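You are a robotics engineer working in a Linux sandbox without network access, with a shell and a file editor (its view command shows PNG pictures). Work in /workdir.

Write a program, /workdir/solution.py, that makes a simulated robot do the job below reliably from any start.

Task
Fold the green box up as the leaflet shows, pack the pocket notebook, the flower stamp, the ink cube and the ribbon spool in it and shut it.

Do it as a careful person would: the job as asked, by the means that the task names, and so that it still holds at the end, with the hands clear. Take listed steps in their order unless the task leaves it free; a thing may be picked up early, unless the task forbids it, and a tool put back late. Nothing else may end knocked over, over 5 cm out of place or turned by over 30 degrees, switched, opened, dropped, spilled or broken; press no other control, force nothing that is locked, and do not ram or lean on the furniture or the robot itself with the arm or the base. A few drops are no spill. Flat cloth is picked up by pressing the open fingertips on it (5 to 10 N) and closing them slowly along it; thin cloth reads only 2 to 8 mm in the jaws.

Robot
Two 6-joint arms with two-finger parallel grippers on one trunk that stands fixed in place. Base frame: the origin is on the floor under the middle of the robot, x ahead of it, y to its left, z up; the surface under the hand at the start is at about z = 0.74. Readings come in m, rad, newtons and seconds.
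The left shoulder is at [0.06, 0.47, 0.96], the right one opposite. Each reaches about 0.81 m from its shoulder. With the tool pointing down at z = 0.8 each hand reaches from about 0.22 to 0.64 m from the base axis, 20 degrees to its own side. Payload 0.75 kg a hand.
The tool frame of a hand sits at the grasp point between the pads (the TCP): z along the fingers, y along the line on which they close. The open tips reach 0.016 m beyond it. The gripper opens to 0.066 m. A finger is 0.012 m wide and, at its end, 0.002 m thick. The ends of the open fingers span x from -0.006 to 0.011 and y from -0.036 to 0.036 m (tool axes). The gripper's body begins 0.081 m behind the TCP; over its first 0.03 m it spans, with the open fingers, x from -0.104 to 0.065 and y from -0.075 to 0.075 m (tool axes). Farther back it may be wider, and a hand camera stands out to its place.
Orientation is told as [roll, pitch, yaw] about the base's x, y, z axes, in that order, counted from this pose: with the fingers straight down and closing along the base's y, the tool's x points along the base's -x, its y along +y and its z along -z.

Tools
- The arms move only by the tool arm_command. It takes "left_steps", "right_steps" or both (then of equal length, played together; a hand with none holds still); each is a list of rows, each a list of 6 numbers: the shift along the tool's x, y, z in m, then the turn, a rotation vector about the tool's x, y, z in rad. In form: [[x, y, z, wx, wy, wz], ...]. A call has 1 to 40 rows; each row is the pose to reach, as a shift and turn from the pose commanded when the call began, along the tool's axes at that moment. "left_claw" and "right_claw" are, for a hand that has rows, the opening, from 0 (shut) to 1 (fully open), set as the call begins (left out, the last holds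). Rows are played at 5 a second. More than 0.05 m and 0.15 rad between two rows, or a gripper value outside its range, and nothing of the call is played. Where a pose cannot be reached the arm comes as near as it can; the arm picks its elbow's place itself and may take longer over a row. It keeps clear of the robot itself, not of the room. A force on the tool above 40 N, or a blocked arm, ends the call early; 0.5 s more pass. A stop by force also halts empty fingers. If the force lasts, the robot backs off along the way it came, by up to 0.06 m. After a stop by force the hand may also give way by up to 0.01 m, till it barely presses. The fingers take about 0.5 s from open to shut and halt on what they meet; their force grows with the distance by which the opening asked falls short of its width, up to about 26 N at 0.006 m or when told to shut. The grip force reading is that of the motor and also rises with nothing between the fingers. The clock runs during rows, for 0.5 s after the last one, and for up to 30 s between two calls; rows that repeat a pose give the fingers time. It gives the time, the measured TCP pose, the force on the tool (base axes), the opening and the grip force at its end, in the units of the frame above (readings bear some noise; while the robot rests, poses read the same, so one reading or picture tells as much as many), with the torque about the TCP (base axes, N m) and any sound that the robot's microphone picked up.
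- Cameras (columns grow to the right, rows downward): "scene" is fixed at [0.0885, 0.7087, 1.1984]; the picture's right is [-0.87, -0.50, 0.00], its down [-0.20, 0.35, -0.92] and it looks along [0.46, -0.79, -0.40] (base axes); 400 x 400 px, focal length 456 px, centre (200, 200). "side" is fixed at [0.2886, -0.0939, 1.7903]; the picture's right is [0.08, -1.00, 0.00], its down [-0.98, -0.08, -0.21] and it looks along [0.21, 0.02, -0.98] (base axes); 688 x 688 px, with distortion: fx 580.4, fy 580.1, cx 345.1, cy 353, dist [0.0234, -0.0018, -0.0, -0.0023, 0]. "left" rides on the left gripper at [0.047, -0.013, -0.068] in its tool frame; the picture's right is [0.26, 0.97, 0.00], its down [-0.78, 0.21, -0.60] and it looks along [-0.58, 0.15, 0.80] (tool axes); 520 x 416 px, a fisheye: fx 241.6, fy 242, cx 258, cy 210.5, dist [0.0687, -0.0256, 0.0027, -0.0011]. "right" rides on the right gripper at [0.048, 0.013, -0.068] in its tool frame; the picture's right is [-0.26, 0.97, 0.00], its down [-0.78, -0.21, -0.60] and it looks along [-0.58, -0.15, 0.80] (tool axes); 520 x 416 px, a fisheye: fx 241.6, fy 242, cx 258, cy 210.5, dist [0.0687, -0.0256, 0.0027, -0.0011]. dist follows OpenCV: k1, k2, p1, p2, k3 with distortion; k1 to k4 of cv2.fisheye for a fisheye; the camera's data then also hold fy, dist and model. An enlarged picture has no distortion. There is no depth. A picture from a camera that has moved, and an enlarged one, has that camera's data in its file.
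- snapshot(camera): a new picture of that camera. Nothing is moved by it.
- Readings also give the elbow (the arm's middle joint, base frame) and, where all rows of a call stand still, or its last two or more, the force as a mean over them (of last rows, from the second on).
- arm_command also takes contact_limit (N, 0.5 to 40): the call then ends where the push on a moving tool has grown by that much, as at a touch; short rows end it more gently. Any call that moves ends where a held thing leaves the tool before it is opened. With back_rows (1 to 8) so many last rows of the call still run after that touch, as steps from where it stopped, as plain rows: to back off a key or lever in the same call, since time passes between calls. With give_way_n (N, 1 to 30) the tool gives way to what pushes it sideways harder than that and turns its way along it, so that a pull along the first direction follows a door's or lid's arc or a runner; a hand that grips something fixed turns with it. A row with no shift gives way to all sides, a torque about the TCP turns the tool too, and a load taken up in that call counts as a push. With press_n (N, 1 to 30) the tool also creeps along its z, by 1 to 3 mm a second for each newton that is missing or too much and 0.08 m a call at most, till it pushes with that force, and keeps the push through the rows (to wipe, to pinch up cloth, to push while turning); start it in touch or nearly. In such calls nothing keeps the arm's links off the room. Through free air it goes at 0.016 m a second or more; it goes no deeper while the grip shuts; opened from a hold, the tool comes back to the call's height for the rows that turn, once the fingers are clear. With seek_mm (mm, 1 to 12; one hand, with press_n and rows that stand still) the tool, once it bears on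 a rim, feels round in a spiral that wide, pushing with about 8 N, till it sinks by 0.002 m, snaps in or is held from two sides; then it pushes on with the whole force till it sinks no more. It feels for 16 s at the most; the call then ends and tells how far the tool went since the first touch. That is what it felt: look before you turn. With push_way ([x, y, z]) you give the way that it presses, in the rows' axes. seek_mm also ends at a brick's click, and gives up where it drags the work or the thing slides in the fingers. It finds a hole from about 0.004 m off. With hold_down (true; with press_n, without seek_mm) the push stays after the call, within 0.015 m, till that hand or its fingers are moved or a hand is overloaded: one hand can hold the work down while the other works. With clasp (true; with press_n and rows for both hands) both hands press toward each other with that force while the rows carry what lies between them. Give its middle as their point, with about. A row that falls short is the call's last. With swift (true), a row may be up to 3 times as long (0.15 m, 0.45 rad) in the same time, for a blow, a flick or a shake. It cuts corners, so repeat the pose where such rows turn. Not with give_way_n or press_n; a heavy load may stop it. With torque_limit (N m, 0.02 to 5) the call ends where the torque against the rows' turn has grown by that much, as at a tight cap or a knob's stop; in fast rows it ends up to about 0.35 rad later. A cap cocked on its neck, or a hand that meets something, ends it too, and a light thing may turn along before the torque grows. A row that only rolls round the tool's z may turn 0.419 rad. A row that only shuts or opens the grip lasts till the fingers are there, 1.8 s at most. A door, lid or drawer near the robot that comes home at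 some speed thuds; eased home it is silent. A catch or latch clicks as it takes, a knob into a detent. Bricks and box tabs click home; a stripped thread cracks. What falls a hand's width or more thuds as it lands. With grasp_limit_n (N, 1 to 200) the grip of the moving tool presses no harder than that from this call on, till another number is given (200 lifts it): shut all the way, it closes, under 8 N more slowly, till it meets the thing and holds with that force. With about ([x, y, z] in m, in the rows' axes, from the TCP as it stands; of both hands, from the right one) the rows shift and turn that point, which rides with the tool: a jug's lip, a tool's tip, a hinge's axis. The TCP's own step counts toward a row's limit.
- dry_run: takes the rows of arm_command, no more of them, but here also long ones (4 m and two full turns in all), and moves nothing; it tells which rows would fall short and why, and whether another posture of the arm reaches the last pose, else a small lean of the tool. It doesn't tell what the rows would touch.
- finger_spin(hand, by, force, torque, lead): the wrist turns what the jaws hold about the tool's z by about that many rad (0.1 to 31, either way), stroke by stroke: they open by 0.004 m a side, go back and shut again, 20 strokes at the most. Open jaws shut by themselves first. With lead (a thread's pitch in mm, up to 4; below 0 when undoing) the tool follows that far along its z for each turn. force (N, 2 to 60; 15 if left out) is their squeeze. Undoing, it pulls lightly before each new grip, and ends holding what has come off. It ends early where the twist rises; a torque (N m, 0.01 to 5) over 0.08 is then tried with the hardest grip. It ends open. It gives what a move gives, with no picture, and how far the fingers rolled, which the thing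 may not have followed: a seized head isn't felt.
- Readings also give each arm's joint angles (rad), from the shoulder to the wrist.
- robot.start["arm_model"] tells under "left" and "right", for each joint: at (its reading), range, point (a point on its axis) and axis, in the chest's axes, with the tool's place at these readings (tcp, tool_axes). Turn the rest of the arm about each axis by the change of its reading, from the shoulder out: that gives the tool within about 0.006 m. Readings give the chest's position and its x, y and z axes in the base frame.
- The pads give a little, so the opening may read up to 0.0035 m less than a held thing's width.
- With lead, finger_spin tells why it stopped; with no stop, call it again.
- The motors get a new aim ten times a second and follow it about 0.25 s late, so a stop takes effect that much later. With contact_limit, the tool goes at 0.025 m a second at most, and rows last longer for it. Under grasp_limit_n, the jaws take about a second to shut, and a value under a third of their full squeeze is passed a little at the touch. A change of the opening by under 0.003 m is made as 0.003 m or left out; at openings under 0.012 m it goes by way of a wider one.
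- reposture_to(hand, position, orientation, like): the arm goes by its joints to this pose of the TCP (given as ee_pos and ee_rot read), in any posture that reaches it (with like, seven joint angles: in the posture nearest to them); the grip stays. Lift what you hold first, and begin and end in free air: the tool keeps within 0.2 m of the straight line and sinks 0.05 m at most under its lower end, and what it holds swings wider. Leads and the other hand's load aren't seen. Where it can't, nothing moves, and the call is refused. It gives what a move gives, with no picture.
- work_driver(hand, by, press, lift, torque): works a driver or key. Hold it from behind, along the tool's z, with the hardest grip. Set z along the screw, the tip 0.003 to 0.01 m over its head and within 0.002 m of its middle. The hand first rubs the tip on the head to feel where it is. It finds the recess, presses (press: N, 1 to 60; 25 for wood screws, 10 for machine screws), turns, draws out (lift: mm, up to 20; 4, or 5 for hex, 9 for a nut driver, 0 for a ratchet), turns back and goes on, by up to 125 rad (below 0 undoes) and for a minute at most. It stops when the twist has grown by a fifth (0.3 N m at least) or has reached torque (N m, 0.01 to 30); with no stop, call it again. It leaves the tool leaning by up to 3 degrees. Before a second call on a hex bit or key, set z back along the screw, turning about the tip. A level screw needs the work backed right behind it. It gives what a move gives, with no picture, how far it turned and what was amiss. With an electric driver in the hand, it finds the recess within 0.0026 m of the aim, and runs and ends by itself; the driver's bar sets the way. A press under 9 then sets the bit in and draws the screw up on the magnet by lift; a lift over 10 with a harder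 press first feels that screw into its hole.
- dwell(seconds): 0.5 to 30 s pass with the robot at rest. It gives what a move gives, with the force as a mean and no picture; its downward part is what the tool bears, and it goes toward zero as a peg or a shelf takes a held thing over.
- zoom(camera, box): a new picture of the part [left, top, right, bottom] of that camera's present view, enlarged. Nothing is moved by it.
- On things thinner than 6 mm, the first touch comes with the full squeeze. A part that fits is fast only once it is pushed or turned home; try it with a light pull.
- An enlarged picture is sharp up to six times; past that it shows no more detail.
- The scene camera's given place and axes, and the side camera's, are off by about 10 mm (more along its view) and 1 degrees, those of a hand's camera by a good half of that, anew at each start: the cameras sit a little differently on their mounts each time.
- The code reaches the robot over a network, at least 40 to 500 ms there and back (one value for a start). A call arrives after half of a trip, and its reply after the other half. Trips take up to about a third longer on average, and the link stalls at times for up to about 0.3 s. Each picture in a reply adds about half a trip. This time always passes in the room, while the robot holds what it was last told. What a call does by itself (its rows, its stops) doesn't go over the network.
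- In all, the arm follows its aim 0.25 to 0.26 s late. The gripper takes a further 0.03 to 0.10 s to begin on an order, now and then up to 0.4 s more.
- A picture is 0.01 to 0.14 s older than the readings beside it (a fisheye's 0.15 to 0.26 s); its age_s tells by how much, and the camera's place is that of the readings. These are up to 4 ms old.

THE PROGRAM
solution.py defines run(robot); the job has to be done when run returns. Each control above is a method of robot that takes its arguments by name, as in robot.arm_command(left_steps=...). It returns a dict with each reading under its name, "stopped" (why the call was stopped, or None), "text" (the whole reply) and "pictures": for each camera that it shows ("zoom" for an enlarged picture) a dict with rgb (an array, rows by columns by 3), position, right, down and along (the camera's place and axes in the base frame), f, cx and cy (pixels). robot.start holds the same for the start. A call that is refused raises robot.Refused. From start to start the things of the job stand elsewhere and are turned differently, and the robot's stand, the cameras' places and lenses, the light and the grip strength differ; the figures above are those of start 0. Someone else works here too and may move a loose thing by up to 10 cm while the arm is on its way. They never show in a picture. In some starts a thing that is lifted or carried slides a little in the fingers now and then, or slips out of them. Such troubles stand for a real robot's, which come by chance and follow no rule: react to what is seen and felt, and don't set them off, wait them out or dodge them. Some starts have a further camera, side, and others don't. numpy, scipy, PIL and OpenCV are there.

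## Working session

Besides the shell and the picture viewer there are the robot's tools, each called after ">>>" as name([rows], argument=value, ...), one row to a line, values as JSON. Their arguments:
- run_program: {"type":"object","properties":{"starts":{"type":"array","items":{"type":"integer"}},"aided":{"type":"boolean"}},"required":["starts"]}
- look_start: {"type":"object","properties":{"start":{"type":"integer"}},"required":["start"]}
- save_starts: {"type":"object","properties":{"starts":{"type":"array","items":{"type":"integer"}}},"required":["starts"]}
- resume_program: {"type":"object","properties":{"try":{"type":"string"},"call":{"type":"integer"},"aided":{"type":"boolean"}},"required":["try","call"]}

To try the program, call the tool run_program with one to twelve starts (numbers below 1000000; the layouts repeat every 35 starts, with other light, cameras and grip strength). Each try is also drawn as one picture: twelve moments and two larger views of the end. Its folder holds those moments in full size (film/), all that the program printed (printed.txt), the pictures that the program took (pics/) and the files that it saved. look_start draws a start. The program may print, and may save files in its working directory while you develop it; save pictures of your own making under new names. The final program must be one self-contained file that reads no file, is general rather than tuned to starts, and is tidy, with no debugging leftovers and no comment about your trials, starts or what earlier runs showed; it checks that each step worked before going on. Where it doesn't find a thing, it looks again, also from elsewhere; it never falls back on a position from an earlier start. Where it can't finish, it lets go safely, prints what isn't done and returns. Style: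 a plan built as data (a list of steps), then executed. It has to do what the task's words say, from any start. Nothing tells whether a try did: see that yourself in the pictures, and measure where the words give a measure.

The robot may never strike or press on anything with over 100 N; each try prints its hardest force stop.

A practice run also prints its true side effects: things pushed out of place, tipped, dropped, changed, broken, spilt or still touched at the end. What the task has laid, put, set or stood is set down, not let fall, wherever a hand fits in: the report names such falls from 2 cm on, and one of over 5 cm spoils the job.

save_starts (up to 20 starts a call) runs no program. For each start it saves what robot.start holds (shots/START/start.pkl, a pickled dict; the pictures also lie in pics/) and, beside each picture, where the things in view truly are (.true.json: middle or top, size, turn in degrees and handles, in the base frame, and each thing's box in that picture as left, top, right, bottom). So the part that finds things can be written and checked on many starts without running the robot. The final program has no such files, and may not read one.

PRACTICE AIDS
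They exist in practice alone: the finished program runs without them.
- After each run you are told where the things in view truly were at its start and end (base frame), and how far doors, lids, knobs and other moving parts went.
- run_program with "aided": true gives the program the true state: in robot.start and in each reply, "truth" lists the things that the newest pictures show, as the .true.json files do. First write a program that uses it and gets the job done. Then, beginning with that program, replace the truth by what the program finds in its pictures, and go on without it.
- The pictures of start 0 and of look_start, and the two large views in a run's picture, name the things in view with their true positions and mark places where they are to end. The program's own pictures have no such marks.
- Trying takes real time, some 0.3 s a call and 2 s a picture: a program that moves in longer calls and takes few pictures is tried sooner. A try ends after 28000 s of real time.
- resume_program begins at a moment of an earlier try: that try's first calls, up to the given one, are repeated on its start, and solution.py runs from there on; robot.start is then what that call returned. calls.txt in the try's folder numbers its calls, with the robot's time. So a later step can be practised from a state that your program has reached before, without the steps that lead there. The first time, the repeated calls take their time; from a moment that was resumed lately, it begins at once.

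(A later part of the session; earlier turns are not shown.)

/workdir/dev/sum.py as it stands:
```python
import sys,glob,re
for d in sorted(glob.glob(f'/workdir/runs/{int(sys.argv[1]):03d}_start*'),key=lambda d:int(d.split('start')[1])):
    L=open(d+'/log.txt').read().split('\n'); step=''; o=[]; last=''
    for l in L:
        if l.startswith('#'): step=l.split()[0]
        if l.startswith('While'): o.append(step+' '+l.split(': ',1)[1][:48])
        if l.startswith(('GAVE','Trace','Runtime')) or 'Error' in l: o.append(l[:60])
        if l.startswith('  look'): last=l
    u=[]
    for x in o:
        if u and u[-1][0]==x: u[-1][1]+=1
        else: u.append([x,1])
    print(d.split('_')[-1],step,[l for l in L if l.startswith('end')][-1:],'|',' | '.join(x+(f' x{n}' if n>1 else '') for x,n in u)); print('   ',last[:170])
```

>>> run_program(starts=[45,49,52,55,56,58,60,61,62,63,64,65], aided=true)

```text
start 45: the program ran to its end; ended at 2444 s after 1213 calls; force stops 0; side effects: none; picture: runs/117_start45/film.png
truly, at the start (base frame, m): green box middle [0.456, 0.056, 0.741], turned 170.0 degrees; pocket notebook middle [0.279, 0.148, 0.748], turned -95.0 degrees; green box inside top [0.456, 0.055, 0.743], turned 170.0 degrees; flower stamp middle [0.452, 0.357, 0.75], turned -49.0 degrees; ink cube middle [0.598, -0.301, 0.75], turned 87.0 degrees; ribbon spool middle [0.29, -0.305, 0.749], turned 136.0 degrees; green box right front ear middle [0.367, 0.182, 0.741], turned to -0.0 degrees (shut 90.0, open 0.0); green box right lid wing middle [0.32, -0.131, 0.741], turned to 0.0 degrees (shut 90.0, open 0.0); green box front wall middle [0.475, 0.16, 0.741], turned to -0.0 degrees (shut 90.0, open 0.0); green box wall top middle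 [0.48, 0.186, 0.741], turned to -0.0 degrees (shut 90.0, open 0.0); green box right side middle [0.348, 0.076, 0.741], turned to 0.0 degrees (shut 90.0, open 0.0); green box inner wall middle [0.485, 0.212, 0.741], turned to 0.0 degrees (shut 90.0, open 0.0); green box lid middle [0.419, -0.146, 0.741], turned to 0.0 degrees (shut 90.0, open 0.0); green box lid flap middle [0.402, -0.24, 0.741], turned to 0.0 degrees (shut 90.0, open 0.0); green box right back ear middle [0.329, -0.027, 0.741], turned to 0.0 degrees (shut 90.0, open 0.0); green box back wall middle [0.437, -0.047, 0.741], turned to -0.0 degrees (shut 90.0, open 0.0)
truly, at the end (base frame, m): green box middle [0.401, -0.01, 0.741], turned -174.0 degrees; pocket notebook middle [0.402, -0.047, 0.751], turned -84.0 degrees; green box inside top [0.401, -0.012, 0.743], turned -174.0 degrees; flower stamp middle [0.351, 0.007, 0.753], turned -84.0 degrees; ink cube middle [0.45, 0.019, 0.753], turned 96.0 degrees; ribbon spool middle [0.397, 0.015, 0.752], turned 138.0 degrees; green box lid flap middle [0.427, -0.267, 0.842], turned to 85.0 degrees (shut 90.0, open 0.0)
truly, parts that move: green box right front ear turns from 90 (shut) to 0 (open) degrees: -0 at the start, -71.8 to 142.9 on the way, 89.6 at the end; green box right lid wing turns from 90 (shut) to 0 (open) degrees: 0 at the start, 0 to 158.1 on the way, 94.1 at the end; green box front wall turns from 90 (shut) to 0 (open) degrees: -0 at the start, -0.2 to 90.6 on the way, 89.5 at the end; green box wall top turns from 90 (shut) to 0 (open) degrees: -0 at the start, -0.2 to 87 on the way, 79.8 at the end; green box right side turns from 90 (shut) to 0 (open) degrees: 0 at the start, -0.1 to 158.7 on the way, 89.5 at the end; green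 box inner wall turns from 90 (shut) to 0 (open) degrees: 0 at the start, 0 to 134.3 on the way, 99.2 at the end; green box lid turns from 90 (shut) to 0 (open) degrees: 0 at the start, -2 to 11.6 on the way, -2 at the end; green box lid flap turns from 90 (shut) to 0 (open) degrees: 0 at the start, -0.1 to 142.8 on the way, 85 at the end

start 49: the program ran to its end; ended at 1168 s after 601 calls; force stops 0; side effects: none; picture: runs/117_start49/film.png
truly, at the start (base frame, m): green box middle [0.312, -0.069, 0.741], turned -174.0 degrees; pocket notebook middle [0.444, 0.236, 0.748], turned -159.0 degrees; green box inside top [0.312, -0.071, 0.743], turned -174.0 degrees; flower stamp middle [0.572, 0.359, 0.75], turned 143.0 degrees; ink cube middle [0.454, -0.394, 0.75], turned 53.0 degrees; ribbon spool middle [0.358, -0.458, 0.749], turned 135.0 degrees; green box inner wall middle [0.295, 0.089, 0.741], turned to 0.0 degrees (shut 90.0, open 0.0); green box wall top middle [0.298, 0.062, 0.741], turned to -0.0 degrees (shut 90.0, open 0.0); green box front wall middle [0.301, 0.036, 0.741], turned to -0.0 degrees (shut 90.0, open 0.0); green box left front ear middle [0.41, 0.049, 0.741], turned to -0.0 degrees (shut 90.0, open 0.0); green box back wall middle [0.323, -0.174, 0.741], turned to -0.0 degrees (shut 90.0, open 0.0); green box lid middle [0.333, -0.273, 0.741], turned to 0.0 degrees (shut 90.0, open 0.0); green box left back ear middle [0.432, -0.162, 0.741], turned to 0.0 degrees (shut 90.0, open 0.0); green box left lid wing middle [0.433, -0.266, 0.741], turned to 0.0 degrees (shut 90.0, open 0.0); green box right front ear middle [0.191, 0.026, 0.741], turned to -0.0 degrees (shut 90.0, open 0.0); green box left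 side middle [0.421, -0.058, 0.741], turned to 0.0 degrees (shut 90.0, open 0.0)
truly, at the end (base frame, m): green box middle [0.422, 0.078, 0.741], turned 179.0 degrees; pocket notebook middle [0.391, 0.501, 0.748], turned -90.0 degrees; green box inside top [0.422, 0.076, 0.743], turned 179.0 degrees; flower stamp middle [0.572, 0.359, 0.75], turned 143.0 degrees; ink cube middle [0.454, -0.394, 0.75], turned 53.0 degrees; ribbon spool middle [0.358, -0.458, 0.749], turned 135.0 degrees
truly, parts that move: green box inner wall turns from 90 (shut) to 0 (open) degrees: 0 at the start, 0 to 0.2 on the way, 0 at the end; green box wall top turns from 90 (shut) to 0 (open) degrees: -0 at the start, -0.2 to 0.4 on the way, -0 at the end; green box front wall turns from 90 (shut) to 0 (open) degrees: -0 at the start, -0.1 to 0.3 on the way, 0 at the end; green box left front ear turns from 90 (shut) to 0 (open) degrees: -0 at the start, -76.9 to 145 on the way, 85.8 at the end; green box back wall turns from 90 (shut) to 0 (open) degrees: -0 at the start, -0.2 to 0.4 on the way, 0.1 at the end; green box lid turns from 90 (shut) to 0 (open) degrees: 0 at the start, -0.2 to 0.1 on the way, -0.1 at the end; green box left back ear turns from 90 (shut) to 0 (open) degrees: 0 at the start, -76.8 to 154.9 on the way, 86.7 at the end; green box left lid wing turns from 90 (shut) to 0 (open) degrees: 0 at the start, 0 to 0.8 on the way, 0.6 at the end

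start 52: the program ran to its end; ended at 2481 s after 1276 calls; force stops 0; side effects: none; picture: runs/117_start52/film.png
truly, at the start (base frame, m): green box middle [0.366, 0.009, 0.741], turned -156.0 degrees; pocket notebook middle [0.381, 0.294, 0.748], turned 117.0 degrees; green box inside top [0.367, 0.007, 0.743], turned -156.0 degrees; flower stamp middle [0.279, 0.305, 0.75], turned 172.0 degrees; ink cube middle [0.563, -0.361, 0.75], turned -69.0 degrees; ribbon spool middle [0.325, -0.445, 0.749], turned 32.0 degrees; green box front wall middle [0.324, 0.105, 0.741], turned to -0.0 degrees (shut 90.0, open 0.0); green box wall top middle [0.313, 0.13, 0.741], turned to -0.0 degrees (shut 90.0, open 0.0); green box inner wall middle [0.302, 0.154, 0.741], turned to 0.0 degrees (shut 90.0, open 0.0); green box left front ear middle [0.423, 0.152, 0.741], turned to -0.0 degrees (shut 90.0, open 0.0); green box right front ear middle [0.222, 0.062, 0.741], turned to -0.0 degrees (shut 90.0, open 0.0); green box left side middle [0.467, 0.054, 0.741], turned to 0.0 degrees (shut 90.0, open 0.0); green box right back ear middle [0.308, -0.131, 0.741], turned to 0.0 degrees (shut 90.0, open 0.0); green box right side middle [0.266, -0.036, 0.741], turned to 0.0 degrees (shut 90.0, open 0.0); green box back wall middle [0.409, -0.087, 0.741], turned to -0.0 degrees (shut 90.0, open 0.0); green box right lid wing middle [0.359, -0.222, 0.741], turned to 0.0 degrees (shut 90.0, open 0.0)
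truly, at the end (base frame, m): green box middle [0.413, -0.044, 0.741], turned -180.0 degrees; pocket notebook middle [0.411, -0.081, 0.751], turned 89.0 degrees; green box inside top [0.413, -0.046, 0.743], turned -180.0 degrees; flower stamp middle [0.36, -0.018, 0.753], turned -180.0 degrees; ink cube middle [0.464, -0.018, 0.753], turned -1.0 degrees; ribbon spool middle [0.414, -0.018, 0.752], turned 47.0 degrees
truly, parts that move: green box front wall turns from 90 (shut) to 0 (open) degrees: -0 at the start, -0.2 to 90.5 on the way, 89.4 at the end; green box wall top turns from 90 (shut) to 0 (open) degrees: -0 at the start, -0.1 to 97.6 on the way, 88.1 at the end; green box inner wall turns from 90 (shut) to 0 (open) degrees: 0 at the start, 0 to 109.8 on the way, 91 at the end; green box left front ear turns from 90 (shut) to 0 (open) degrees: -0 at the start, -76.4 to 145.3 on the way, 89.6 at the end; green box right front ear turns from 90 (shut) to 0 (open) degrees: -0 at the start, -66.1 to 143.9 on the way, 89.6 at the end; green box left side turns from 90 (shut) to 0 (open) degrees: 0 at the start, 0 to 160.1 on the way, 89.7 at the end; green box right back ear turns from 90 (shut) to 0 (open) degrees: 0 at the start, -66.1 to 155.2 on the way, 89.6 at the end; green box right side turns from 90 (shut) to 0 (open) degrees: 0 at the start, 0 to 156.9 on the way, 89.6 at the end

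start 55: the program ran to its end; ended at 2232 s after 1117 calls; force stops 0; side effects: none; picture: runs/117_start55/film.png
truly, at the start (base frame, m): green box middle [0.462, -0.135, 0.741], turned 9.0 degrees; pocket notebook middle [0.451, 0.277, 0.748], turned 62.0 degrees; green box inside top [0.462, -0.133, 0.743], turned 9.0 degrees; flower stamp middle [0.534, 0.379, 0.75], turned 16.0 degrees; ink cube middle [0.514, -0.417, 0.75], turned -77.0 degrees; ribbon spool middle [0.686, -0.487, 0.749], turned 166.0 degrees; green box inner wall middle [0.486, -0.292, 0.741], turned to 0.0 degrees (shut 90.0, open 0.0); green box left front ear middle [0.37, -0.258, 0.741], turned to -0.0 degrees (shut 90.0, open 0.0); green box wall top middle [0.482, -0.266, 0.741], turned to -0.0 degrees (shut 90.0, open 0.0); green box front wall middle [0.478, -0.239, 0.741], turned to -0.0 degrees (shut 90.0, open 0.0); green box left lid wing middle [0.332, 0.056, 0.741], turned to 0.0 degrees (shut 90.0, open 0.0); green box left side middle [0.353, -0.152, 0.741], turned to 0.0 degrees (shut 90.0, open 0.0); green box right front ear middle [0.587, -0.225, 0.741], turned to -0.0 degrees (shut 90.0, open 0.0); green box left back ear middle [0.338, -0.048, 0.741], turned to 0.0 degrees (shut 90.0, open 0.0); green box lid middle [0.432, 0.068, 0.741], turned to 0.0 degrees (shut 90.0, open 0.0); green box lid flap middle [0.417, 0.162, 0.741], turned to 0.0 degrees (shut 90.0, open 0.0)
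truly, at the end (base frame, m): green box middle [0.408, -0.018, 0.741], turned -1.0 degrees; pocket notebook middle [0.408, 0.018, 0.751], turned -90.0 degrees; green box inside top [0.408, -0.017, 0.743], turned -1.0 degrees; flower stamp middle [0.355, -0.046, 0.753], turned -1.0 degrees; ink cube middle [0.459, -0.043, 0.753], turned -1.0 degrees; ribbon spool middle [0.406, -0.047, 0.752], turned -132.0 degrees
truly, parts that move: green box inner wall turns from 90 (shut) to 0 (open) degrees: 0 at the start, 0 to 132.6 on the way, 99.4 at the end; green box left front ear turns from 90 (shut) to 0 (open) degrees: -0 at the start, -72.7 to 144.1 on the way, 89.6 at the end; green box wall top turns from 90 (shut) to 0 (open) degrees: -0 at the start, -0.1 to 88.3 on the way, 79.6 at the end; green box front wall turns from 90 (shut) to 0 (open) degrees: -0 at the start, -0.2 to 90.6 on the way, 89.5 at the end; green box left lid wing turns from 90 (shut) to 0 (open) degrees: 0 at the start, 0 to 156.6 on the way, 92.9 at the end; green box left side turns from 90 (shut) to 0 (open) degrees: 0 at the start, 0 to 158.9 on the way, 89.7 at the end; green box right front ear turns from 90 (shut) to 0 (open) degrees: -0 at the start, -77.5 to 149 on the way, 89.6 at the end; green box left back ear turns from 90 (shut) to 0 (open) degrees: 0 at the start, -72.6 to 156.1 on the way, 89.9 at the end

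start 56: the program ran to its end; ended at 2449 s after 1233 calls; force stops 0; side effects: none; picture: runs/117_start56/film.png
truly, at the start (base frame, m): green box middle [0.364, -0.06, 0.741], turned -17.0 degrees; pocket notebook middle [0.431, 0.341, 0.748], turned -105.0 degrees; green box inside top [0.364, -0.058, 0.743], turned -17.0 degrees; flower stamp middle [0.432, 0.459, 0.75], turned -43.0 degrees; ink cube middle [0.416, -0.31, 0.75], turned 71.0 degrees; ribbon spool middle [0.584, -0.393, 0.749], turned 60.0 degrees; green box front wall middle [0.333, -0.161, 0.741], turned to -0.0 degrees (shut 90.0, open 0.0); green box wall top middle [0.325, -0.187, 0.741], turned to -0.0 degrees (shut 90.0, open 0.0); green box inner wall middle [0.318, -0.212, 0.741], turned to 0.0 degrees (shut 90.0, open 0.0); green box left front ear middle [0.227, -0.131, 0.741], turned to -0.0 degrees (shut 90.0, open 0.0); green box left side middle [0.258, -0.028, 0.741], turned to 0.0 degrees (shut 90.0, open 0.0); green box right front ear middle [0.438, -0.195, 0.741], turned to -0.0 degrees (shut 90.0, open 0.0); green box right side middle [0.469, -0.092, 0.741], turned to 0.0 degrees (shut 90.0, open 0.0); green box left back ear middle [0.289, 0.072, 0.741], turned to 0.0 degrees (shut 90.0, open 0.0); green box back wall middle [0.394, 0.041, 0.741], turned to -0.0 degrees (shut 90.0, open 0.0); green box left lid wing middle [0.328, 0.168, 0.741], turned to 0.0 degrees (shut 90.0, open 0.0)
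truly, at the end (base frame, m): green box middle [0.429, -0.068, 0.741], turned 1.0 degrees; pocket notebook middle [0.43, -0.029, 0.751], turned 91.0 degrees; green box inside top [0.429, -0.066, 0.743], turned 1.0 degrees; flower stamp middle [0.383, -0.096, 0.753], turned -89.0 degrees; ribbon spool middle [0.429, -0.097, 0.752], turned 63.0 degrees
truly, parts that move: green box front wall turns from 90 (shut) to 0 (open) degrees: -0 at the start, -0.2 to 90.6 on the way, 89.5 at the end; green box wall top turns from 90 (shut) to 0 (open) degrees: -0 at the start, -0.1 to 88.7 on the way, 81.6 at the end; green box inner wall turns from 90 (shut) to 0 (open) degrees: 0 at the start, 0 to 132.9 on the way, 97.4 at the end; green box left front ear turns from 90 (shut) to 0 (open) degrees: -0 at the start, -69.2 to 146 on the way, 89.6 at the end; green box left side turns from 90 (shut) to 0 (open) degrees: 0 at the start, -0.2 to 157.8 on the way, 89.7 at the end; green box right front ear turns from 90 (shut) to 0 (open) degrees: -0 at the start, -75.6 to 145 on the way, 89.6 at the end; green box right side turns from 90 (shut) to 0 (open) degrees: 0 at the start, 0 to 159.9 on the way, 90.2 at the end; green box left back ear turns from 90 (shut) to 0 (open) degrees: 0 at the start, -69.1 to 153.8 on the way, 89.4 at the end

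start 58: the program ran to its end; ended at 2819 s after 1202 calls; force stops 0; side effects: none; picture: runs/117_start58/film.png
truly, at the start (base frame, m): green box middle [0.46, 0.202, 0.741], turned 166.0 degrees; pocket notebook middle [0.336, 0.552, 0.748], turned -100.0 degrees; green box inside top [0.46, 0.201, 0.743], turned 166.0 degrees; flower stamp middle [0.264, 0.331, 0.75], turned 171.0 degrees; ink cube middle [0.341, -0.353, 0.75], turned 53.0 degrees; ribbon spool middle [0.343, -0.23, 0.749], turned 56.0 degrees; green box lid flap middle [0.388, -0.09, 0.741], turned to 0.0 degrees (shut 90.0, open 0.0); green box lid middle [0.411, 0.003, 0.741], turned to 0.0 degrees (shut 90.0, open 0.0); green box right lid wing middle [0.313, 0.024, 0.741], turned to 0.0 degrees (shut 90.0, open 0.0); green box left lid wing middle [0.508, -0.024, 0.741], turned to 0.0 degrees (shut 90.0, open 0.0); green box back wall middle [0.435, 0.1, 0.741], turned to -0.0 degrees (shut 90.0, open 0.0); green box right back ear middle [0.328, 0.127, 0.741], turned to 0.0 degrees (shut 90.0, open 0.0); green box right front ear middle [0.379, 0.333, 0.741], turned to -0.0 degrees (shut 90.0, open 0.0); green box right side middle [0.353, 0.229, 0.741], turned to 0.0 degrees (shut 90.0, open 0.0); green box left back ear middle [0.542, 0.075, 0.741], turned to 0.0 degrees (shut 90.0, open 0.0); green box front wall middle [0.485, 0.305, 0.741], turned to -0.0 degrees (shut 90.0, open 0.0)
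truly, at the end (base frame, m): green box middle [0.412, -0.041, 0.741], turned -179.0 degrees; pocket notebook middle [0.415, -0.076, 0.751], turned -90.0 degrees; green box inside top [0.412, -0.042, 0.743], turned -179.0 degrees; flower stamp middle [0.364, -0.015, 0.753], turned 179.0 degrees; ink cube middle [0.464, -0.014, 0.753], turned 92.0 degrees; ribbon spool middle [0.414, -0.016, 0.752], turned 91.0 degrees
truly, parts that move: green box lid flap turns from 90 (shut) to 0 (open) degrees: 0 at the start, 0 to 141.6 on the way, 85.4 at the end; green box lid turns from 90 (shut) to 0 (open) degrees: 0 at the start, -2.5 to 94.4 on the way, 94.3 at the end; green box right lid wing turns from 90 (shut) to 0 (open) degrees: 0 at the start, 0 to 158.8 on the way, 94.5 at the end; green box left lid wing turns from 90 (shut) to 0 (open) degrees: 0 at the start, 0 to 160.1 on the way, 95.2 at the end; green box back wall turns from 90 (shut) to 0 (open) degrees: -0 at the start, -1.3 to 90.5 on the way, 87.5 at the end; green box right back ear turns from 90 (shut) to 0 (open) degrees: 0 at the start, -71.4 to 155 on the way, 89.5 at the end; green box right front ear turns from 90 (shut) to 0 (open) degrees: -0 at the start, -71.5 to 146.5 on the way, 89.6 at the end; green box right side turns from 90 (shut) to 0 (open) degrees: 0 at the start, 0 to 158.6 on the way, 89.8 at the end

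start 60: the program ran to its end; ended at 2186 s after 1090 calls; force stops 0; side effects: none; picture: runs/117_start60/film.png
truly, at the start (base frame, m): green box middle [0.421, 0.032, 0.741], turned 17.0 degrees; pocket notebook middle [0.582, 0.4, 0.748], turned -66.0 degrees; green box inside top [0.42, 0.033, 0.743], turned 17.0 degrees; flower stamp middle [0.573, 0.228, 0.75], turned 178.0 degrees; ink cube middle [0.604, -0.466, 0.75], turned 146.0 degrees; ribbon spool middle [0.439, -0.338, 0.749], turned 6.0 degrees; green box left front ear middle [0.348, -0.104, 0.741], turned to -0.0 degrees (shut 90.0, open 0.0); green box left back ear middle [0.284, 0.099, 0.741], turned to 0.0 degrees (shut 90.0, open 0.0); green box back wall middle [0.389, 0.132, 0.741], turned to -0.0 degrees (shut 90.0, open 0.0); green box left lid wing middle [0.263, 0.201, 0.741], turned to 0.0 degrees (shut 90.0, open 0.0); green box lid middle [0.359, 0.228, 0.741], turned to 0.0 degrees (shut 90.0, open 0.0); green box left side middle [0.316, -0.001, 0.741], turned to 0.0 degrees (shut 90.0, open 0.0); green box wall top middle [0.46, -0.094, 0.741], turned to -0.0 degrees (shut 90.0, open 0.0); green box front wall middle [0.452, -0.069, 0.741], turned to -0.0 degrees (shut 90.0, open 0.0); green box inner wall middle [0.468, -0.119, 0.741], turned to 0.0 degrees (shut 90.0, open 0.0); green box lid flap middle [0.331, 0.319, 0.741], turned to 0.0 degrees (shut 90.0, open 0.0)
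truly, at the end (base frame, m): green box middle [0.414, -0.019, 0.741], turned -2.0 degrees; pocket notebook middle [0.414, 0.021, 0.751], turned -92.0 degrees; green box inside top [0.414, -0.017, 0.743], turned -2.0 degrees; flower stamp middle [0.362, -0.042, 0.753], turned -91.0 degrees; ink cube middle [0.465, -0.047, 0.753], turned 177.0 degrees; ribbon spool middle [0.412, -0.05, 0.752], turned 1.0 degrees
truly, parts that move: green box left front ear turns from 90 (shut) to 0 (open) degrees: -0 at the start, -70.6 to 148 on the way, 89.6 at the end; green box left back ear turns from 90 (shut) to 0 (open) degrees: 0 at the start, -70.6 to 153.9 on the way, 89.5 at the end; green box back wall turns from 90 (shut) to 0 (open) degrees: -0 at the start, -1.2 to 90.5 on the way, 87.4 at the end; green box left lid wing turns from 90 (shut) to 0 (open) degrees: 0 at the start, 0 to 156.8 on the way, 93 at the end; green box lid turns from 90 (shut) to 0 (open) degrees: 0 at the start, -0.9 to 94.2 on the way, 93.9 at the end; green box left side turns from 90 (shut) to 0 (open) degrees: 0 at the start, 0 to 158.3 on the way, 89.6 at the end; green box wall top turns from 90 (shut) to 0 (open) degrees: -0 at the start, -0.3 to 97.6 on the way, 86.7 at the end; green box front wall turns from 90 (shut) to 0 (open) degrees: -0 at the start, -0.2 to 90.5 on the way, 89.4 at the end

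start 61: the program ran to its end; ended at 2340 s after 1166 calls; force stops 0; side effects: none; picture: runs/117_start61/film.png
truly, at the start (base frame, m): green box middle [0.435, 0.084, 0.741], turned -25.0 degrees; pocket notebook middle [0.297, 0.479, 0.748], turned 120.0 degrees; green box inside top [0.436, 0.085, 0.743], turned -25.0 degrees; flower stamp middle [0.438, 0.458, 0.75], turned 112.0 degrees; ink cube middle [0.431, -0.285, 0.75], turned 144.0 degrees; ribbon spool middle [0.356, -0.242, 0.749], turned 103.0 degrees; green box inner wall middle [0.368, -0.06, 0.741], turned to 0.0 degrees (shut 90.0, open 0.0); green box left front ear middle [0.29, 0.033, 0.741], turned to -0.0 degrees (shut 90.0, open 0.0); green box wall top middle [0.379, -0.036, 0.741], turned to -0.0 degrees (shut 90.0, open 0.0); green box front wall middle [0.39, -0.012, 0.741], turned to -0.0 degrees (shut 90.0, open 0.0); green box left side middle [0.335, 0.13, 0.741], turned to 0.0 degrees (shut 90.0, open 0.0); green box left back ear middle [0.379, 0.225, 0.741], turned to 0.0 degrees (shut 90.0, open 0.0); green box right front ear middle [0.489, -0.06, 0.741], turned to -0.0 degrees (shut 90.0, open 0.0); green box back wall middle [0.479, 0.179, 0.741], turned to -0.0 degrees (shut 90.0, open 0.0); green box left lid wing middle [0.432, 0.315, 0.741], turned to 0.0 degrees (shut 90.0, open 0.0); green box lid middle [0.522, 0.27, 0.741], turned to 0.0 degrees (shut 90.0, open 0.0)
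truly, at the end (base frame, m): green box middle [0.418, -0.016, 0.741], turned -1.0 degrees; pocket notebook middle [0.419, 0.024, 0.751], turned -92.0 degrees; green box inside top [0.418, -0.014, 0.743], turned -1.0 degrees; flower stamp middle [0.366, -0.038, 0.753], turned -1.0 degrees; ink cube middle [0.469, -0.043, 0.753], turned 179.0 degrees
truly, parts that move: green box inner wall turns from 90 (shut) to 0 (open) degrees: 0 at the start, 0 to 131.6 on the way, 98.6 at the end; green box left front ear turns from 90 (shut) to 0 (open) degrees: -0 at the start, -74 to 141.4 on the way, 89.6 at the end; green box wall top turns from 90 (shut) to 0 (open) degrees: -0 at the start, -0.5 to 87.4 on the way, 80.4 at the end; green box front wall turns from 90 (shut) to 0 (open) degrees: -0 at the start, -0.2 to 90.6 on the way, 89.5 at the end; green box left side turns from 90 (shut) to 0 (open) degrees: 0 at the start, 0 to 159.3 on the way, 89.7 at the end; green box left back ear turns from 90 (shut) to 0 (open) degrees: 0 at the start, -73.9 to 155.7 on the way, 89.5 at the end; green box right front ear turns from 90 (shut) to 0 (open) degrees: -0 at the start, -77.2 to 145.5 on the way, 89.6 at the end; green box back wall turns from 90 (shut) to 0 (open) degrees: -0 at the start, -1.3 to 90.5 on the way, 87.4 at the end

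start 62: the program ran to its end; ended at 2420 s after 1240 calls; force stops 0; side effects: none; picture: runs/117_start62/film.png
truly, at the start (base frame, m): green box middle [0.402, -0.125, 0.741], turned -19.0 degrees; pocket notebook middle [0.302, 0.14, 0.748], turned -23.0 degrees; green box inside top [0.403, -0.124, 0.743], turned -19.0 degrees; flower stamp middle [0.36, 0.322, 0.75], turned -30.0 degrees; ink cube middle [0.399, -0.39, 0.75], turned 145.0 degrees; ribbon spool middle [0.478, -0.398, 0.749], turned -11.0 degrees; green box wall top middle [0.359, -0.25, 0.741], turned to -0.0 degrees (shut 90.0, open 0.0); green box front wall middle [0.368, -0.225, 0.741], turned to -0.0 degrees (shut 90.0, open 0.0); green box inner wall middle [0.351, -0.275, 0.741], turned to 0.0 degrees (shut 90.0, open 0.0); green box right front ear middle [0.471, -0.262, 0.741], turned to -0.0 degrees (shut 90.0, open 0.0); green box right side middle [0.506, -0.161, 0.741], turned to 0.0 degrees (shut 90.0, open 0.0); green box left front ear middle [0.263, -0.191, 0.741], turned to -0.0 degrees (shut 90.0, open 0.0); green box left side middle [0.298, -0.09, 0.741], turned to 0.0 degrees (shut 90.0, open 0.0); green box left back ear middle [0.332, 0.009, 0.741], turned to 0.0 degrees (shut 90.0, open 0.0); green box back wall middle [0.436, -0.026, 0.741], turned to -0.0 degrees (shut 90.0, open 0.0); green box left lid wing middle [0.375, 0.104, 0.741], turned to 0.0 degrees (shut 90.0, open 0.0)
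truly, at the end (base frame, m): green box middle [0.408, -0.014, 0.741], turned -1.0 degrees; pocket notebook middle [0.408, 0.024, 0.751], turned -90.0 degrees; green box inside top [0.408, -0.012, 0.743], turned -1.0 degrees; flower stamp middle [0.355, -0.037, 0.753], turned -180.0 degrees; ink cube middle [0.456, -0.042, 0.753], turned 179.0 degrees; ribbon spool middle [0.406, -0.042, 0.752], turned -8.0 degrees
truly, parts that move: green box wall top turns from 90 (shut) to 0 (open) degrees: -0 at the start, -0.1 to 97 on the way, 86.4 at the end; green box front wall turns from 90 (shut) to 0 (open) degrees: -0 at the start, -0.2 to 90.5 on the way, 89.4 at the end; green box inner wall turns from 90 (shut) to 0 (open) degrees: 0 at the start, -0.1 to 109.1 on the way, 92.7 at the end; green box right front ear turns from 90 (shut) to 0 (open) degrees: -0 at the start, -76.7 to 144.7 on the way, 89.6 at the end; green box right side turns from 90 (shut) to 0 (open) degrees: 0 at the start, 0 to 160.2 on the way, 89.9 at the end; green box left front ear turns from 90 (shut) to 0 (open) degrees: -0 at the start, -69.8 to 142.3 on the way, 89.6 at the end; green box left side turns from 90 (shut) to 0 (open) degrees: 0 at the start, 0 to 158 on the way, 89.7 at the end; green box left back ear turns from 90 (shut) to 0 (open) degrees: 0 at the start, -69.7 to 154.3 on the way, 89.6 at the end

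start 63: the program ran to its end; ended at 2231 s after 1174 calls; force stops 0; side effects: none; picture: runs/117_start63/film.png
truly, at the start (base frame, m): green box middle [0.443, -0.07, 0.741], turned -9.0 degrees; pocket notebook middle [0.247, 0.379, 0.748], turned -100.0 degrees; green box inside top [0.443, -0.069, 0.743], turned -9.0 degrees; flower stamp middle [0.226, 0.24, 0.75], turned -166.0 degrees; ink cube middle [0.23, -0.429, 0.75], turned 38.0 degrees; ribbon spool middle [0.316, -0.374, 0.749], turned 111.0 degrees; green box inner wall middle [0.417, -0.227, 0.741], turned to 0.0 degrees (shut 90.0, open 0.0); green box wall top middle [0.422, -0.201, 0.741], turned to -0.0 degrees (shut 90.0, open 0.0); green box left back ear middle [0.351, 0.051, 0.741], turned to 0.0 degrees (shut 90.0, open 0.0); green box front wall middle [0.426, -0.174, 0.741], turned to -0.0 degrees (shut 90.0, open 0.0); green box left side middle [0.334, -0.053, 0.741], turned to 0.0 degrees (shut 90.0, open 0.0); green box left lid wing middle [0.378, 0.151, 0.741], turned to 0.0 degrees (shut 90.0, open 0.0); green box right front ear middle [0.534, -0.194, 0.741], turned to -0.0 degrees (shut 90.0, open 0.0); green box back wall middle [0.46, 0.033, 0.741], turned to -0.0 degrees (shut 90.0, open 0.0); green box left front ear middle [0.317, -0.159, 0.741], turned to -0.0 degrees (shut 90.0, open 0.0); green box lid middle [0.476, 0.132, 0.741], turned to 0.0 degrees (shut 90.0, open 0.0)
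truly, at the end (base frame, m): green box middle [0.409, 0.039, 0.741], turned -12.0 degrees; pocket notebook middle [0.415, 0.078, 0.751], turned 77.0 degrees; green box inside top [0.409, 0.041, 0.743], turned -12.0 degrees; flower stamp middle [0.226, 0.24, 0.75], turned -166.0 degrees; ink cube middle [0.23, -0.429, 0.75], turned 38.0 degrees; ribbon spool middle [0.404, 0.012, 0.752], turned 63.0 degrees; green box lid flap middle [0.46, 0.275, 0.867], turned to 82.8 degrees (shut 90.0, open 0.0)
truly, parts that move: green box inner wall turns from 90 (shut) to 0 (open) degrees: 0 at the start, 0 to 129.7 on the way, 97.5 at the end; green box wall top turns from 90 (shut) to 0 (open) degrees: -0 at the start, -0.1 to 87.9 on the way, 81.5 at the end; green box left back ear turns from 90 (shut) to 0 (open) degrees: 0 at the start, -73.1 to 156.4 on the way, 89.8 at the end; green box front wall turns from 90 (shut) to 0 (open) degrees: -0 at the start, -0.2 to 90.6 on the way, 89.4 at the end; green box left side turns from 90 (shut) to 0 (open) degrees: 0 at the start, 0 to 159.1 on the way, 89.5 at the end; green box left lid wing turns from 90 (shut) to 0 (open) degrees: 0 at the start, 0 to 157.9 on the way, 94.1 at the end; green box right front ear turns from 90 (shut) to 0 (open) degrees: -0 at the start, -74.9 to 145.1 on the way, 89.6 at the end; green box back wall turns from 90 (shut) to 0 (open) degrees: -0 at the start, -1.3 to 42.3 on the way, 33.2 at the end

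start 64: the program ran to its end; ended at 2338 s after 1221 calls; force stops 1, the hardest at 40 N; side effects: none; picture: runs/117_start64/film.png
truly, at the start (base frame, m): green box middle [0.406, -0.152, 0.741], turned 39.0 degrees; pocket notebook middle [0.473, 0.162, 0.748], turned -116.0 degrees; green box inside top [0.404, -0.151, 0.743], turned 39.0 degrees; flower stamp middle [0.396, 0.365, 0.75], turned -117.0 degrees; ink cube middle [0.323, -0.348, 0.75], turned -117.0 degrees; ribbon spool middle [0.398, -0.407, 0.749], turned -37.0 degrees; green box right lid wing middle [0.352, 0.073, 0.741], turned to 0.0 degrees (shut 90.0, open 0.0); green box lid middle [0.276, 0.007, 0.741], turned to 0.0 degrees (shut 90.0, open 0.0); green box right back ear middle [0.425, -0.002, 0.741], turned to 0.0 degrees (shut 90.0, open 0.0); green box left side middle [0.32, -0.222, 0.741], turned to 0.0 degrees (shut 90.0, open 0.0); green box lid flap middle [0.216, 0.081, 0.741], turned to 0.0 degrees (shut 90.0, open 0.0); green box back wall middle [0.339, -0.07, 0.741], turned to -0.0 degrees (shut 90.0, open 0.0); green box left front ear middle [0.388, -0.305, 0.741], turned to -0.0 degrees (shut 90.0, open 0.0); green box front wall middle [0.472, -0.234, 0.741], turned to -0.0 degrees (shut 90.0, open 0.0); green box left back ear middle [0.254, -0.14, 0.741], turned to 0.0 degrees (shut 90.0, open 0.0); green box wall top middle [0.489, -0.255, 0.741], turned to -0.0 degrees (shut 90.0, open 0.0)
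truly, at the end (base frame, m): green box middle [0.414, -0.028, 0.741], turned -1.0 degrees; pocket notebook middle [0.409, 0.011, 0.751], turned -91.0 degrees; green box inside top [0.414, -0.027, 0.743], turned -1.0 degrees
truly, parts that move: green box right lid wing turns from 90 (shut) to 0 (open) degrees: 0 at the start, 0 to 157.1 on the way, 92.2 at the end; green box lid turns from 90 (shut) to 0 (open) degrees: 0 at the start, -0.4 to 94.6 on the way, 94 at the end; green box right back ear turns from 90 (shut) to 0 (open) degrees: 0 at the start, -76.3 to 148.5 on the way, 89.4 at the end; green box left side turns from 90 (shut) to 0 (open) degrees: 0 at the start, 0 to 159.7 on the way, 89.7 at the end; green box lid flap turns from 90 (shut) to 0 (open) degrees: 0 at the start, -0.1 to 140.7 on the way, 85.8 at the end; green box back wall turns from 90 (shut) to 0 (open) degrees: -0 at the start, -1.3 to 90.5 on the way, 87.4 at the end; green box left front ear turns from 90 (shut) to 0 (open) degrees: -0 at the start, -75 to 144.9 on the way, 89.6 at the end; green box front wall turns from 90 (shut) to 0 (open) degrees: -0 at the start, -0.2 to 90.6 on the way, 89.6 at the end

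start 65: the program ran to its end; ended at 2186 s after 1154 calls; force stops 0; side effects: none; picture: runs/117_start65/film.png
truly, at the start (base frame, m): green box middle [0.4, -0.056, 0.741], turned 42.0 degrees; pocket notebook middle [0.301, 0.384, 0.748], turned -167.0 degrees; green box inside top [0.399, -0.055, 0.743], turned 42.0 degrees; flower stamp middle [0.467, 0.3, 0.75], turned -77.0 degrees; ink cube middle [0.543, -0.376, 0.75], turned 71.0 degrees; ribbon spool middle [0.438, -0.307, 0.749], turned -100.0 degrees; green box right lid wing middle [0.334, 0.165, 0.741], turned to 0.0 degrees (shut 90.0, open 0.0); green box lid middle [0.262, 0.095, 0.741], turned to -0.0 degrees (shut 90.0, open 0.0); green box right back ear middle [0.411, 0.095, 0.741], turned to 0.0 degrees (shut 90.0, open 0.0); green box back wall middle [0.329, 0.021, 0.741], turned to -0.0 degrees (shut 90.0, open 0.0); green box lid flap middle [0.198, 0.166, 0.741], turned to 0.0 degrees (shut 90.0, open 0.0); green box left side middle [0.319, -0.131, 0.741], turned to 0.0 degrees (shut 90.0, open 0.0); green box left lid wing middle [0.186, 0.03, 0.741], turned to 0.0 degrees (shut 90.0, open 0.0); green box right side middle [0.482, 0.018, 0.741], turned to -0.0 degrees (shut 90.0, open 0.0); green box left front ear middle [0.391, -0.21, 0.741], turned to -0.0 degrees (shut 90.0, open 0.0); green box left back ear middle [0.248, -0.053, 0.741], turned to 0.0 degrees (shut 90.0, open 0.0)
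truly, at the end (base frame, m): green box middle [0.412, -0.02, 0.741], turned -3.0 degrees; pocket notebook middle [0.411, 0.021, 0.751], turned 87.0 degrees; green box inside top [0.412, -0.018, 0.743], turned -3.0 degrees; flower stamp middle [0.358, -0.04, 0.753], turned 88.0 degrees; ink cube middle [0.462, -0.047, 0.753], turned 87.0 degrees; ribbon spool middle [0.411, -0.047, 0.752], turned -102.0 degrees
truly, parts that move: green box right lid wing turns from 90 (shut) to 0 (open) degrees: 0 at the start, -0.3 to 158.5 on the way, 94 at the end; green box lid turns from 90 (shut) to 0 (open) degrees: -0 at the start, -0.7 to 94.9 on the way, 94.4 at the end; green box right back ear turns from 90 (shut) to 0 (open) degrees: 0 at the start, -75.9 to 155.5 on the way, 89.6 at the end; green box back wall turns from 90 (shut) to 0 (open) degrees: -0 at the start, -1.3 to 90.5 on the way, 87.5 at the end; green box lid flap turns from 90 (shut) to 0 (open) degrees: 0 at the start, -0.1 to 138.8 on the way, 85.4 at the end; green box left side turns from 90 (shut) to 0 (open) degrees: 0 at the start, 0 to 158.9 on the way, 89.7 at the end; green box left lid wing turns from 90 (shut) to 0 (open) degrees: 0 at the start, 0 to 157.7 on the way, 93.5 at the end; green box right side turns from 90 (shut) to 0 (open) degrees: -0 at the start, -0 to 160 on the way, 90.3 at the end
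```

```bash
cd /workdir; python3 dev/sum.py 117 | cut -c1-420
```

```text
start45 #26 ['end [1213 p297 2444s real 2454 cpu 579]'] | #2 the card clung to a fingertip. | #26 no posture reaches the work. x5 | GAVE UP shut the lid
      look 1205 (404,-15,-174.4) err(-0.5,-0.2,0.1) wt=94/80 bw=24/26 lid=-0/-2
start49 #9 ['end [601 p134 1168s real 1143 cpu 130]'] | GAVE UP turn in the right back ear
      look 591 (415,78,179.4) err(-1.1,-0.9,-0.1) rs=91/91 rbe=83/84
start52 #26 ['end [1276 p290 2481s real 2384 cpu 262]'] | #12 the inner wall does not come down. x2
      look 1270 (411,-45,-179.6) err(0.4,-0.7,0.1) wt=99/88 iw=80/91 bw=87/87 lid=101/93 lf=90/86
start55 #26 ['end [1117 p262 2232s real 2092 cpu 305]'] | 
      look 1111 (409,-20,-1.1) err(-0.0,0.1,0.1) wt=87/80 iw=96/99 bw=89/87 lid=91/94 lf=90/86
start56 #26 ['end [1233 p290 2449s real 2264 cpu 259]'] | #2 the card clung to a fingertip.
      look 1225 (433,-72,0.5) err(-0.3,0.5,0.0) wt=91/82 iw=90/97 bw=89/88 lid=97/94
start58 #26 ['end [1202 p272 2818s real 2312 cpu 272]'] | #15 the card clung to a fingertip.
      look 1196 (413,-40,-179.5) err(-0.3,-0.5,0.1) wt=93/79 iw=89/100 bw=89/88 lid=98/94 lf=90/85
start60 #26 ['end [1090 p260 2186s real 2128 cpu 278]'] | 
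      look 1084 (406,-18,-2.0) err(-1.1,-0.4,-0.0) ls=92/90 wt=109/87 iw=74/92 bw=87/87 lid=106/94 lf=90/86
start61 #26 ['end [1166 p267 2340s real 2099 cpu 252]'] | #23 the jaws missed the ribbon spool.
      look 1158 (409,-15,-1.0) err(-0.0,-0.0,0.3) wt=91/80 iw=90/99 bw=89/87 lid=100/94 lf=90/86
start62 #26 ['end [1240 p282 2420s real 2164 cpu 282]'] | #12 the inner wall does not come down.
      look 1234 (409,-16,-0.9) err(-0.7,-0.6,-0.2) wt=93/86 iw=76/93 bw=88/88 lid=93/95 lf=90/85
start63 #24 ['end [1174 p318 2231s real 2075 cpu 287]'] | #24 the flower stamp keeps moving. x5 | GAVE UP pack the flower stamp
      look 1164 (410,39,-12.6) err(0.6,0.3,0.1) wt=89/82 iw=91/98
start64 #26 ['end [1221 p289 2338s real 2183 cpu 284]'] | #1 the jaws missed the pocket notebook. | #26 the arm stopped in row 22 (left hand): the force
      look 1215 (413,-27,-0.2) err(-0.8,-0.1,0.0) wt=108/75 iw=76/104 bw=88/87 lid=93/94 lf=90/86
start65 #26 ['end [1154 p270 2186s real 1953 cpu 232]'] | #25 the jaws missed the ink cube.
      look 1148 (410,-21,-2.4) err(0.0,-0.1,-0.1) lbe=93/90 wt=107/80 iw=55/99 bw=88/88 lid=94/94 lf=90/85
```

```bash
cd /workdir; f(){ grep -v "TEXT.*head pan" runs/117_start$1/log.txt | sed -n "/^#$2 /,/^#$3 /p" | cut -c1-170 | head -$4; echo; }; f 45 21 22 12; f 45 25 27 14; f 49 8 10 30 | grep -v way; f 63 24 25 9; f 64 26 27 20
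```

```text
#21 raise the lid again [921 p207 1757s real 1659 cpu 221]
  way 921 r 1.00 al=0,le=40,sw=0,sp=90
  way 921 l 1.00 al=0,le=0,fl=0
  look 949 (412,82,-176.7) err(-0.6,0.0,0.3) fw=91/90 wt=94/80 iw=64/99 bw=37 lid=1/0
#22 pack the pocket notebook [949 p214 1837s real 1734 cpu 230]

#25 pack the ink cube [1061 p248 2033s real 1910 cpu 260]
  slide (410,-40,180.0)
  way 1061 l 1.00 wa=right side,al=0,le=0,fl=1
  look 1082 (411,-36,-178.5) err(-0.9,0.5,0.1) wt=94/80 iw=64/99
  way 1082 r 0.70 go=0,si=0,le=-15,fl=1
  things 1087 ic(598,-300,87.4) err(-0.2,1.3,0)
  look 1104 (404,-16,-174.4) err(-1.0,0.2,0.2) wt=95/80 iw=64/99
  things 1111 ic(449,21,96.4) err(-0.6,1.6,0)
  look 1119 (403,-16,-174.4) err(-0.3,0.8,0.3) wt=95/80 iw=64/99
#26 shut the lid [1119 p267 2140s real 2018 cpu 280]
While trying to shut the lid: no posture reaches the work.
  look 1135 (404,-15,-174.5) err(-0.6,-0.1,0.1) wt=95/80 bw=24/26 lid=-0/-2
While trying to shut the lid: no posture reaches the work.
  look 1153 (404,-15,-174.4) err(-0.3,-0.2,0.1) wt=94/80 bw=24/26 lid=0/-2

#8 turn in the left back ear [355 p85 676s real 705 cpu 85]
  slide (410,80,180.0)
  look 376 (413,81,-179.6) err(-1.0,-0.9,-0.2) 
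  TEXT 398 stopped in row 13 (right hand): the held thing left the tool
  look 411 (413,80,-179.7) err(-0.9,-0.2,0.1) ls=93/92 lbe=87/87
#9 turn in the right back ear [411 p99 783s real 813 cpu 99]
  look 450 (414,79,179.9) err(-0.9,-1.2,-0.0) rs=88/88 rbe=86/86
  look 488 (415,78,179.7) err(-0.8,-0.7,-0.1) rs=78/78 rbe=104/104
  look 524 (415,78,179.4) err(-0.9,-1.1,-0.1) rs=90/90 rbe=83/84
  look 558 (415,78,179.3) err(-0.7,-0.6,-0.1) rs=84/84 rbe=103/104
  look 591 (415,78,179.4) err(-1.1,-0.9,-0.1) rs=91/91 rbe=83/84
GAVE UP turn in the right back ear
end [601 p134 1168s real 1143 cpu 130]

#24 pack the flower stamp [953 p221 1883s real 1671 cpu 192]
  slide (410,40,-12.0)
  way 953 l 0.97 wa=left side,al=30,le=0,fl=0
  look 976 (410,38,-12.6) err(0.7,-0.0,0.1) wt=89/82 iw=91/98
  way 976 l 0.56 go=0,si=0,le=25,fl=1
  things 981 fs missing
  way 983 l 0.56 go=0,si=90,le=25,fl=1
  things 986 fs missing
  way 988 l 0.56 go=0,si=270,le=25,fl=1

#26 shut the lid [1123 p270 2145s real 2030 cpu 269]
  way 1123 l 0.70 al=0,le=40,sw=0,sp=90
  way 1123 r 1.00 le=55,sw=0,sp=0
  TEXT 1135 stopped in row 22 (left hand): the force on the tool passed its limit at 40 N (the readings are from after the stop)
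While trying to shut the lid: the arm stopped in row 22 (left hand): the force on the tool passed its limit at 40 N.
  look 1153 (414,-30,-0.1) err(0.1,-0.2,-0.1) wt=108/75 bw=25/27 lid=5/2
  way 1155 l 0.71 al=0,le=40,sw=0,sp=90
  way 1155 r 1.00 le=55,sw=0,sp=0
  look 1183 (415,-30,-0.4) err(0.9,0.4,-0.1) wt=108/75 iw=76/104
  way 1183 r 1.00 le=50,sw=0,sp=0
  look 1215 (413,-27,-0.2) err(-0.8,-0.1,0.0) wt=108/75 iw=76/104 bw=88/87 lid=93/94 lf=90/86
ALL DONE
end [1221 p289 2338s real 2183 cpu 284]
```

```bash
cd /workdir; for r in runs/117_start* ; do echo -n "$(basename $r) "; sed -n '/^#8 /,/^#10 /p' $r/log.txt | grep "^  look" | grep -o "[lr]s=[0-9/]* [lr]be=[0-9/]*" | tr '\n' '|'; for k in 13 21; do sed -n "/^#$k /,/^#$((k+1)) /p" $r/log.txt | grep "^  look" | tail -1 | grep -o "bw=[0-9/]* lid=[-0-9/]*" | tr '\n' ';'; done; sed -n '/^#26 /,$p' $r/log.txt | grep -m1 way | cut -c11-; done
```

```text
117_start45 ls=93/92 lbe=90/90|rs=88/88 rbe=90/90|bw=42/42 lid=0/0;bw=37 lid=1/0;117_start49 ls=93/92 lbe=87/87|rs=88/88 rbe=86/86|rs=78/78 rbe=104/104|rs=90/90 rbe=83/84|rs=84/84 rbe=103/104|rs=91/91 rbe=83/84|117_start52 ls=93/92 lbe=88/87|rs=88/87 rbe=90/89|bw=42 lid=2/2;bw=35 lid=2/2; r 1.00 al=0,le=40,sw=0,sp=90
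117_start55 ls=87/87 lbe=88/87|rs=92/91 rbe=89/89|bw=42/42 lid=4/3;bw=32 lid=5; l 1.00 al=0,le=40,sw=0,sp=90
117_start56 ls=89/88 lbe=90/90|rs=93/92 rbe=87/88|bw=38 lid=10/10;bw=31 lid=8/7; r 1.00 wa=left side,al=0,le=0,fl=0
117_start58 ls=93/92 lbe=90/90|rs=87/87 rbe=91/91|bw=43/43 lid=2/2;bw=35 lid=2/2; r 1.00 al=0,le=40,sw=0,sp=90
117_start60 ls=88/87 lbe=88/87|rs=92/92 rbe=89/89|bw=42 lid=2/2;bw=32 lid=5/2; l 1.00 al=0,le=40,sw=0,sp=90
117_start61 ls=88/88 lbe=92/92|rs=92/92 rbe=87/86|bw=41/42 lid=1/0;bw=34 lid=0/0; l 1.00 al=0,le=40,sw=0,sp=90
117_start62 ls=87/87 lbe=89/88|rs=93/92 rbe=90/89|bw=41 lid=4/2;bw=33 lid=2; l 1.00 al=0,le=40,sw=0,sp=90
117_start63 ls=90/90 lbe=89/89|rs=93/92 rbe=89/89|bw=42 lid=0/0;bw=34 lid=1/0;117_start64 ls=89/88 lbe=92/91|rs=93/92 rbe=89/88|bw=41/42 lid=4/3;bw=32 lid=4; l 0.70 al=0,le=40,sw=0,sp=90
117_start65 ls=88/88 lbe=93/90|rs=93/92 rbe=88/88|bw=42/42 lid=4/3;bw=33 lid=5/3; l 1.00 al=0,le=40,sw=0,sp=90
```

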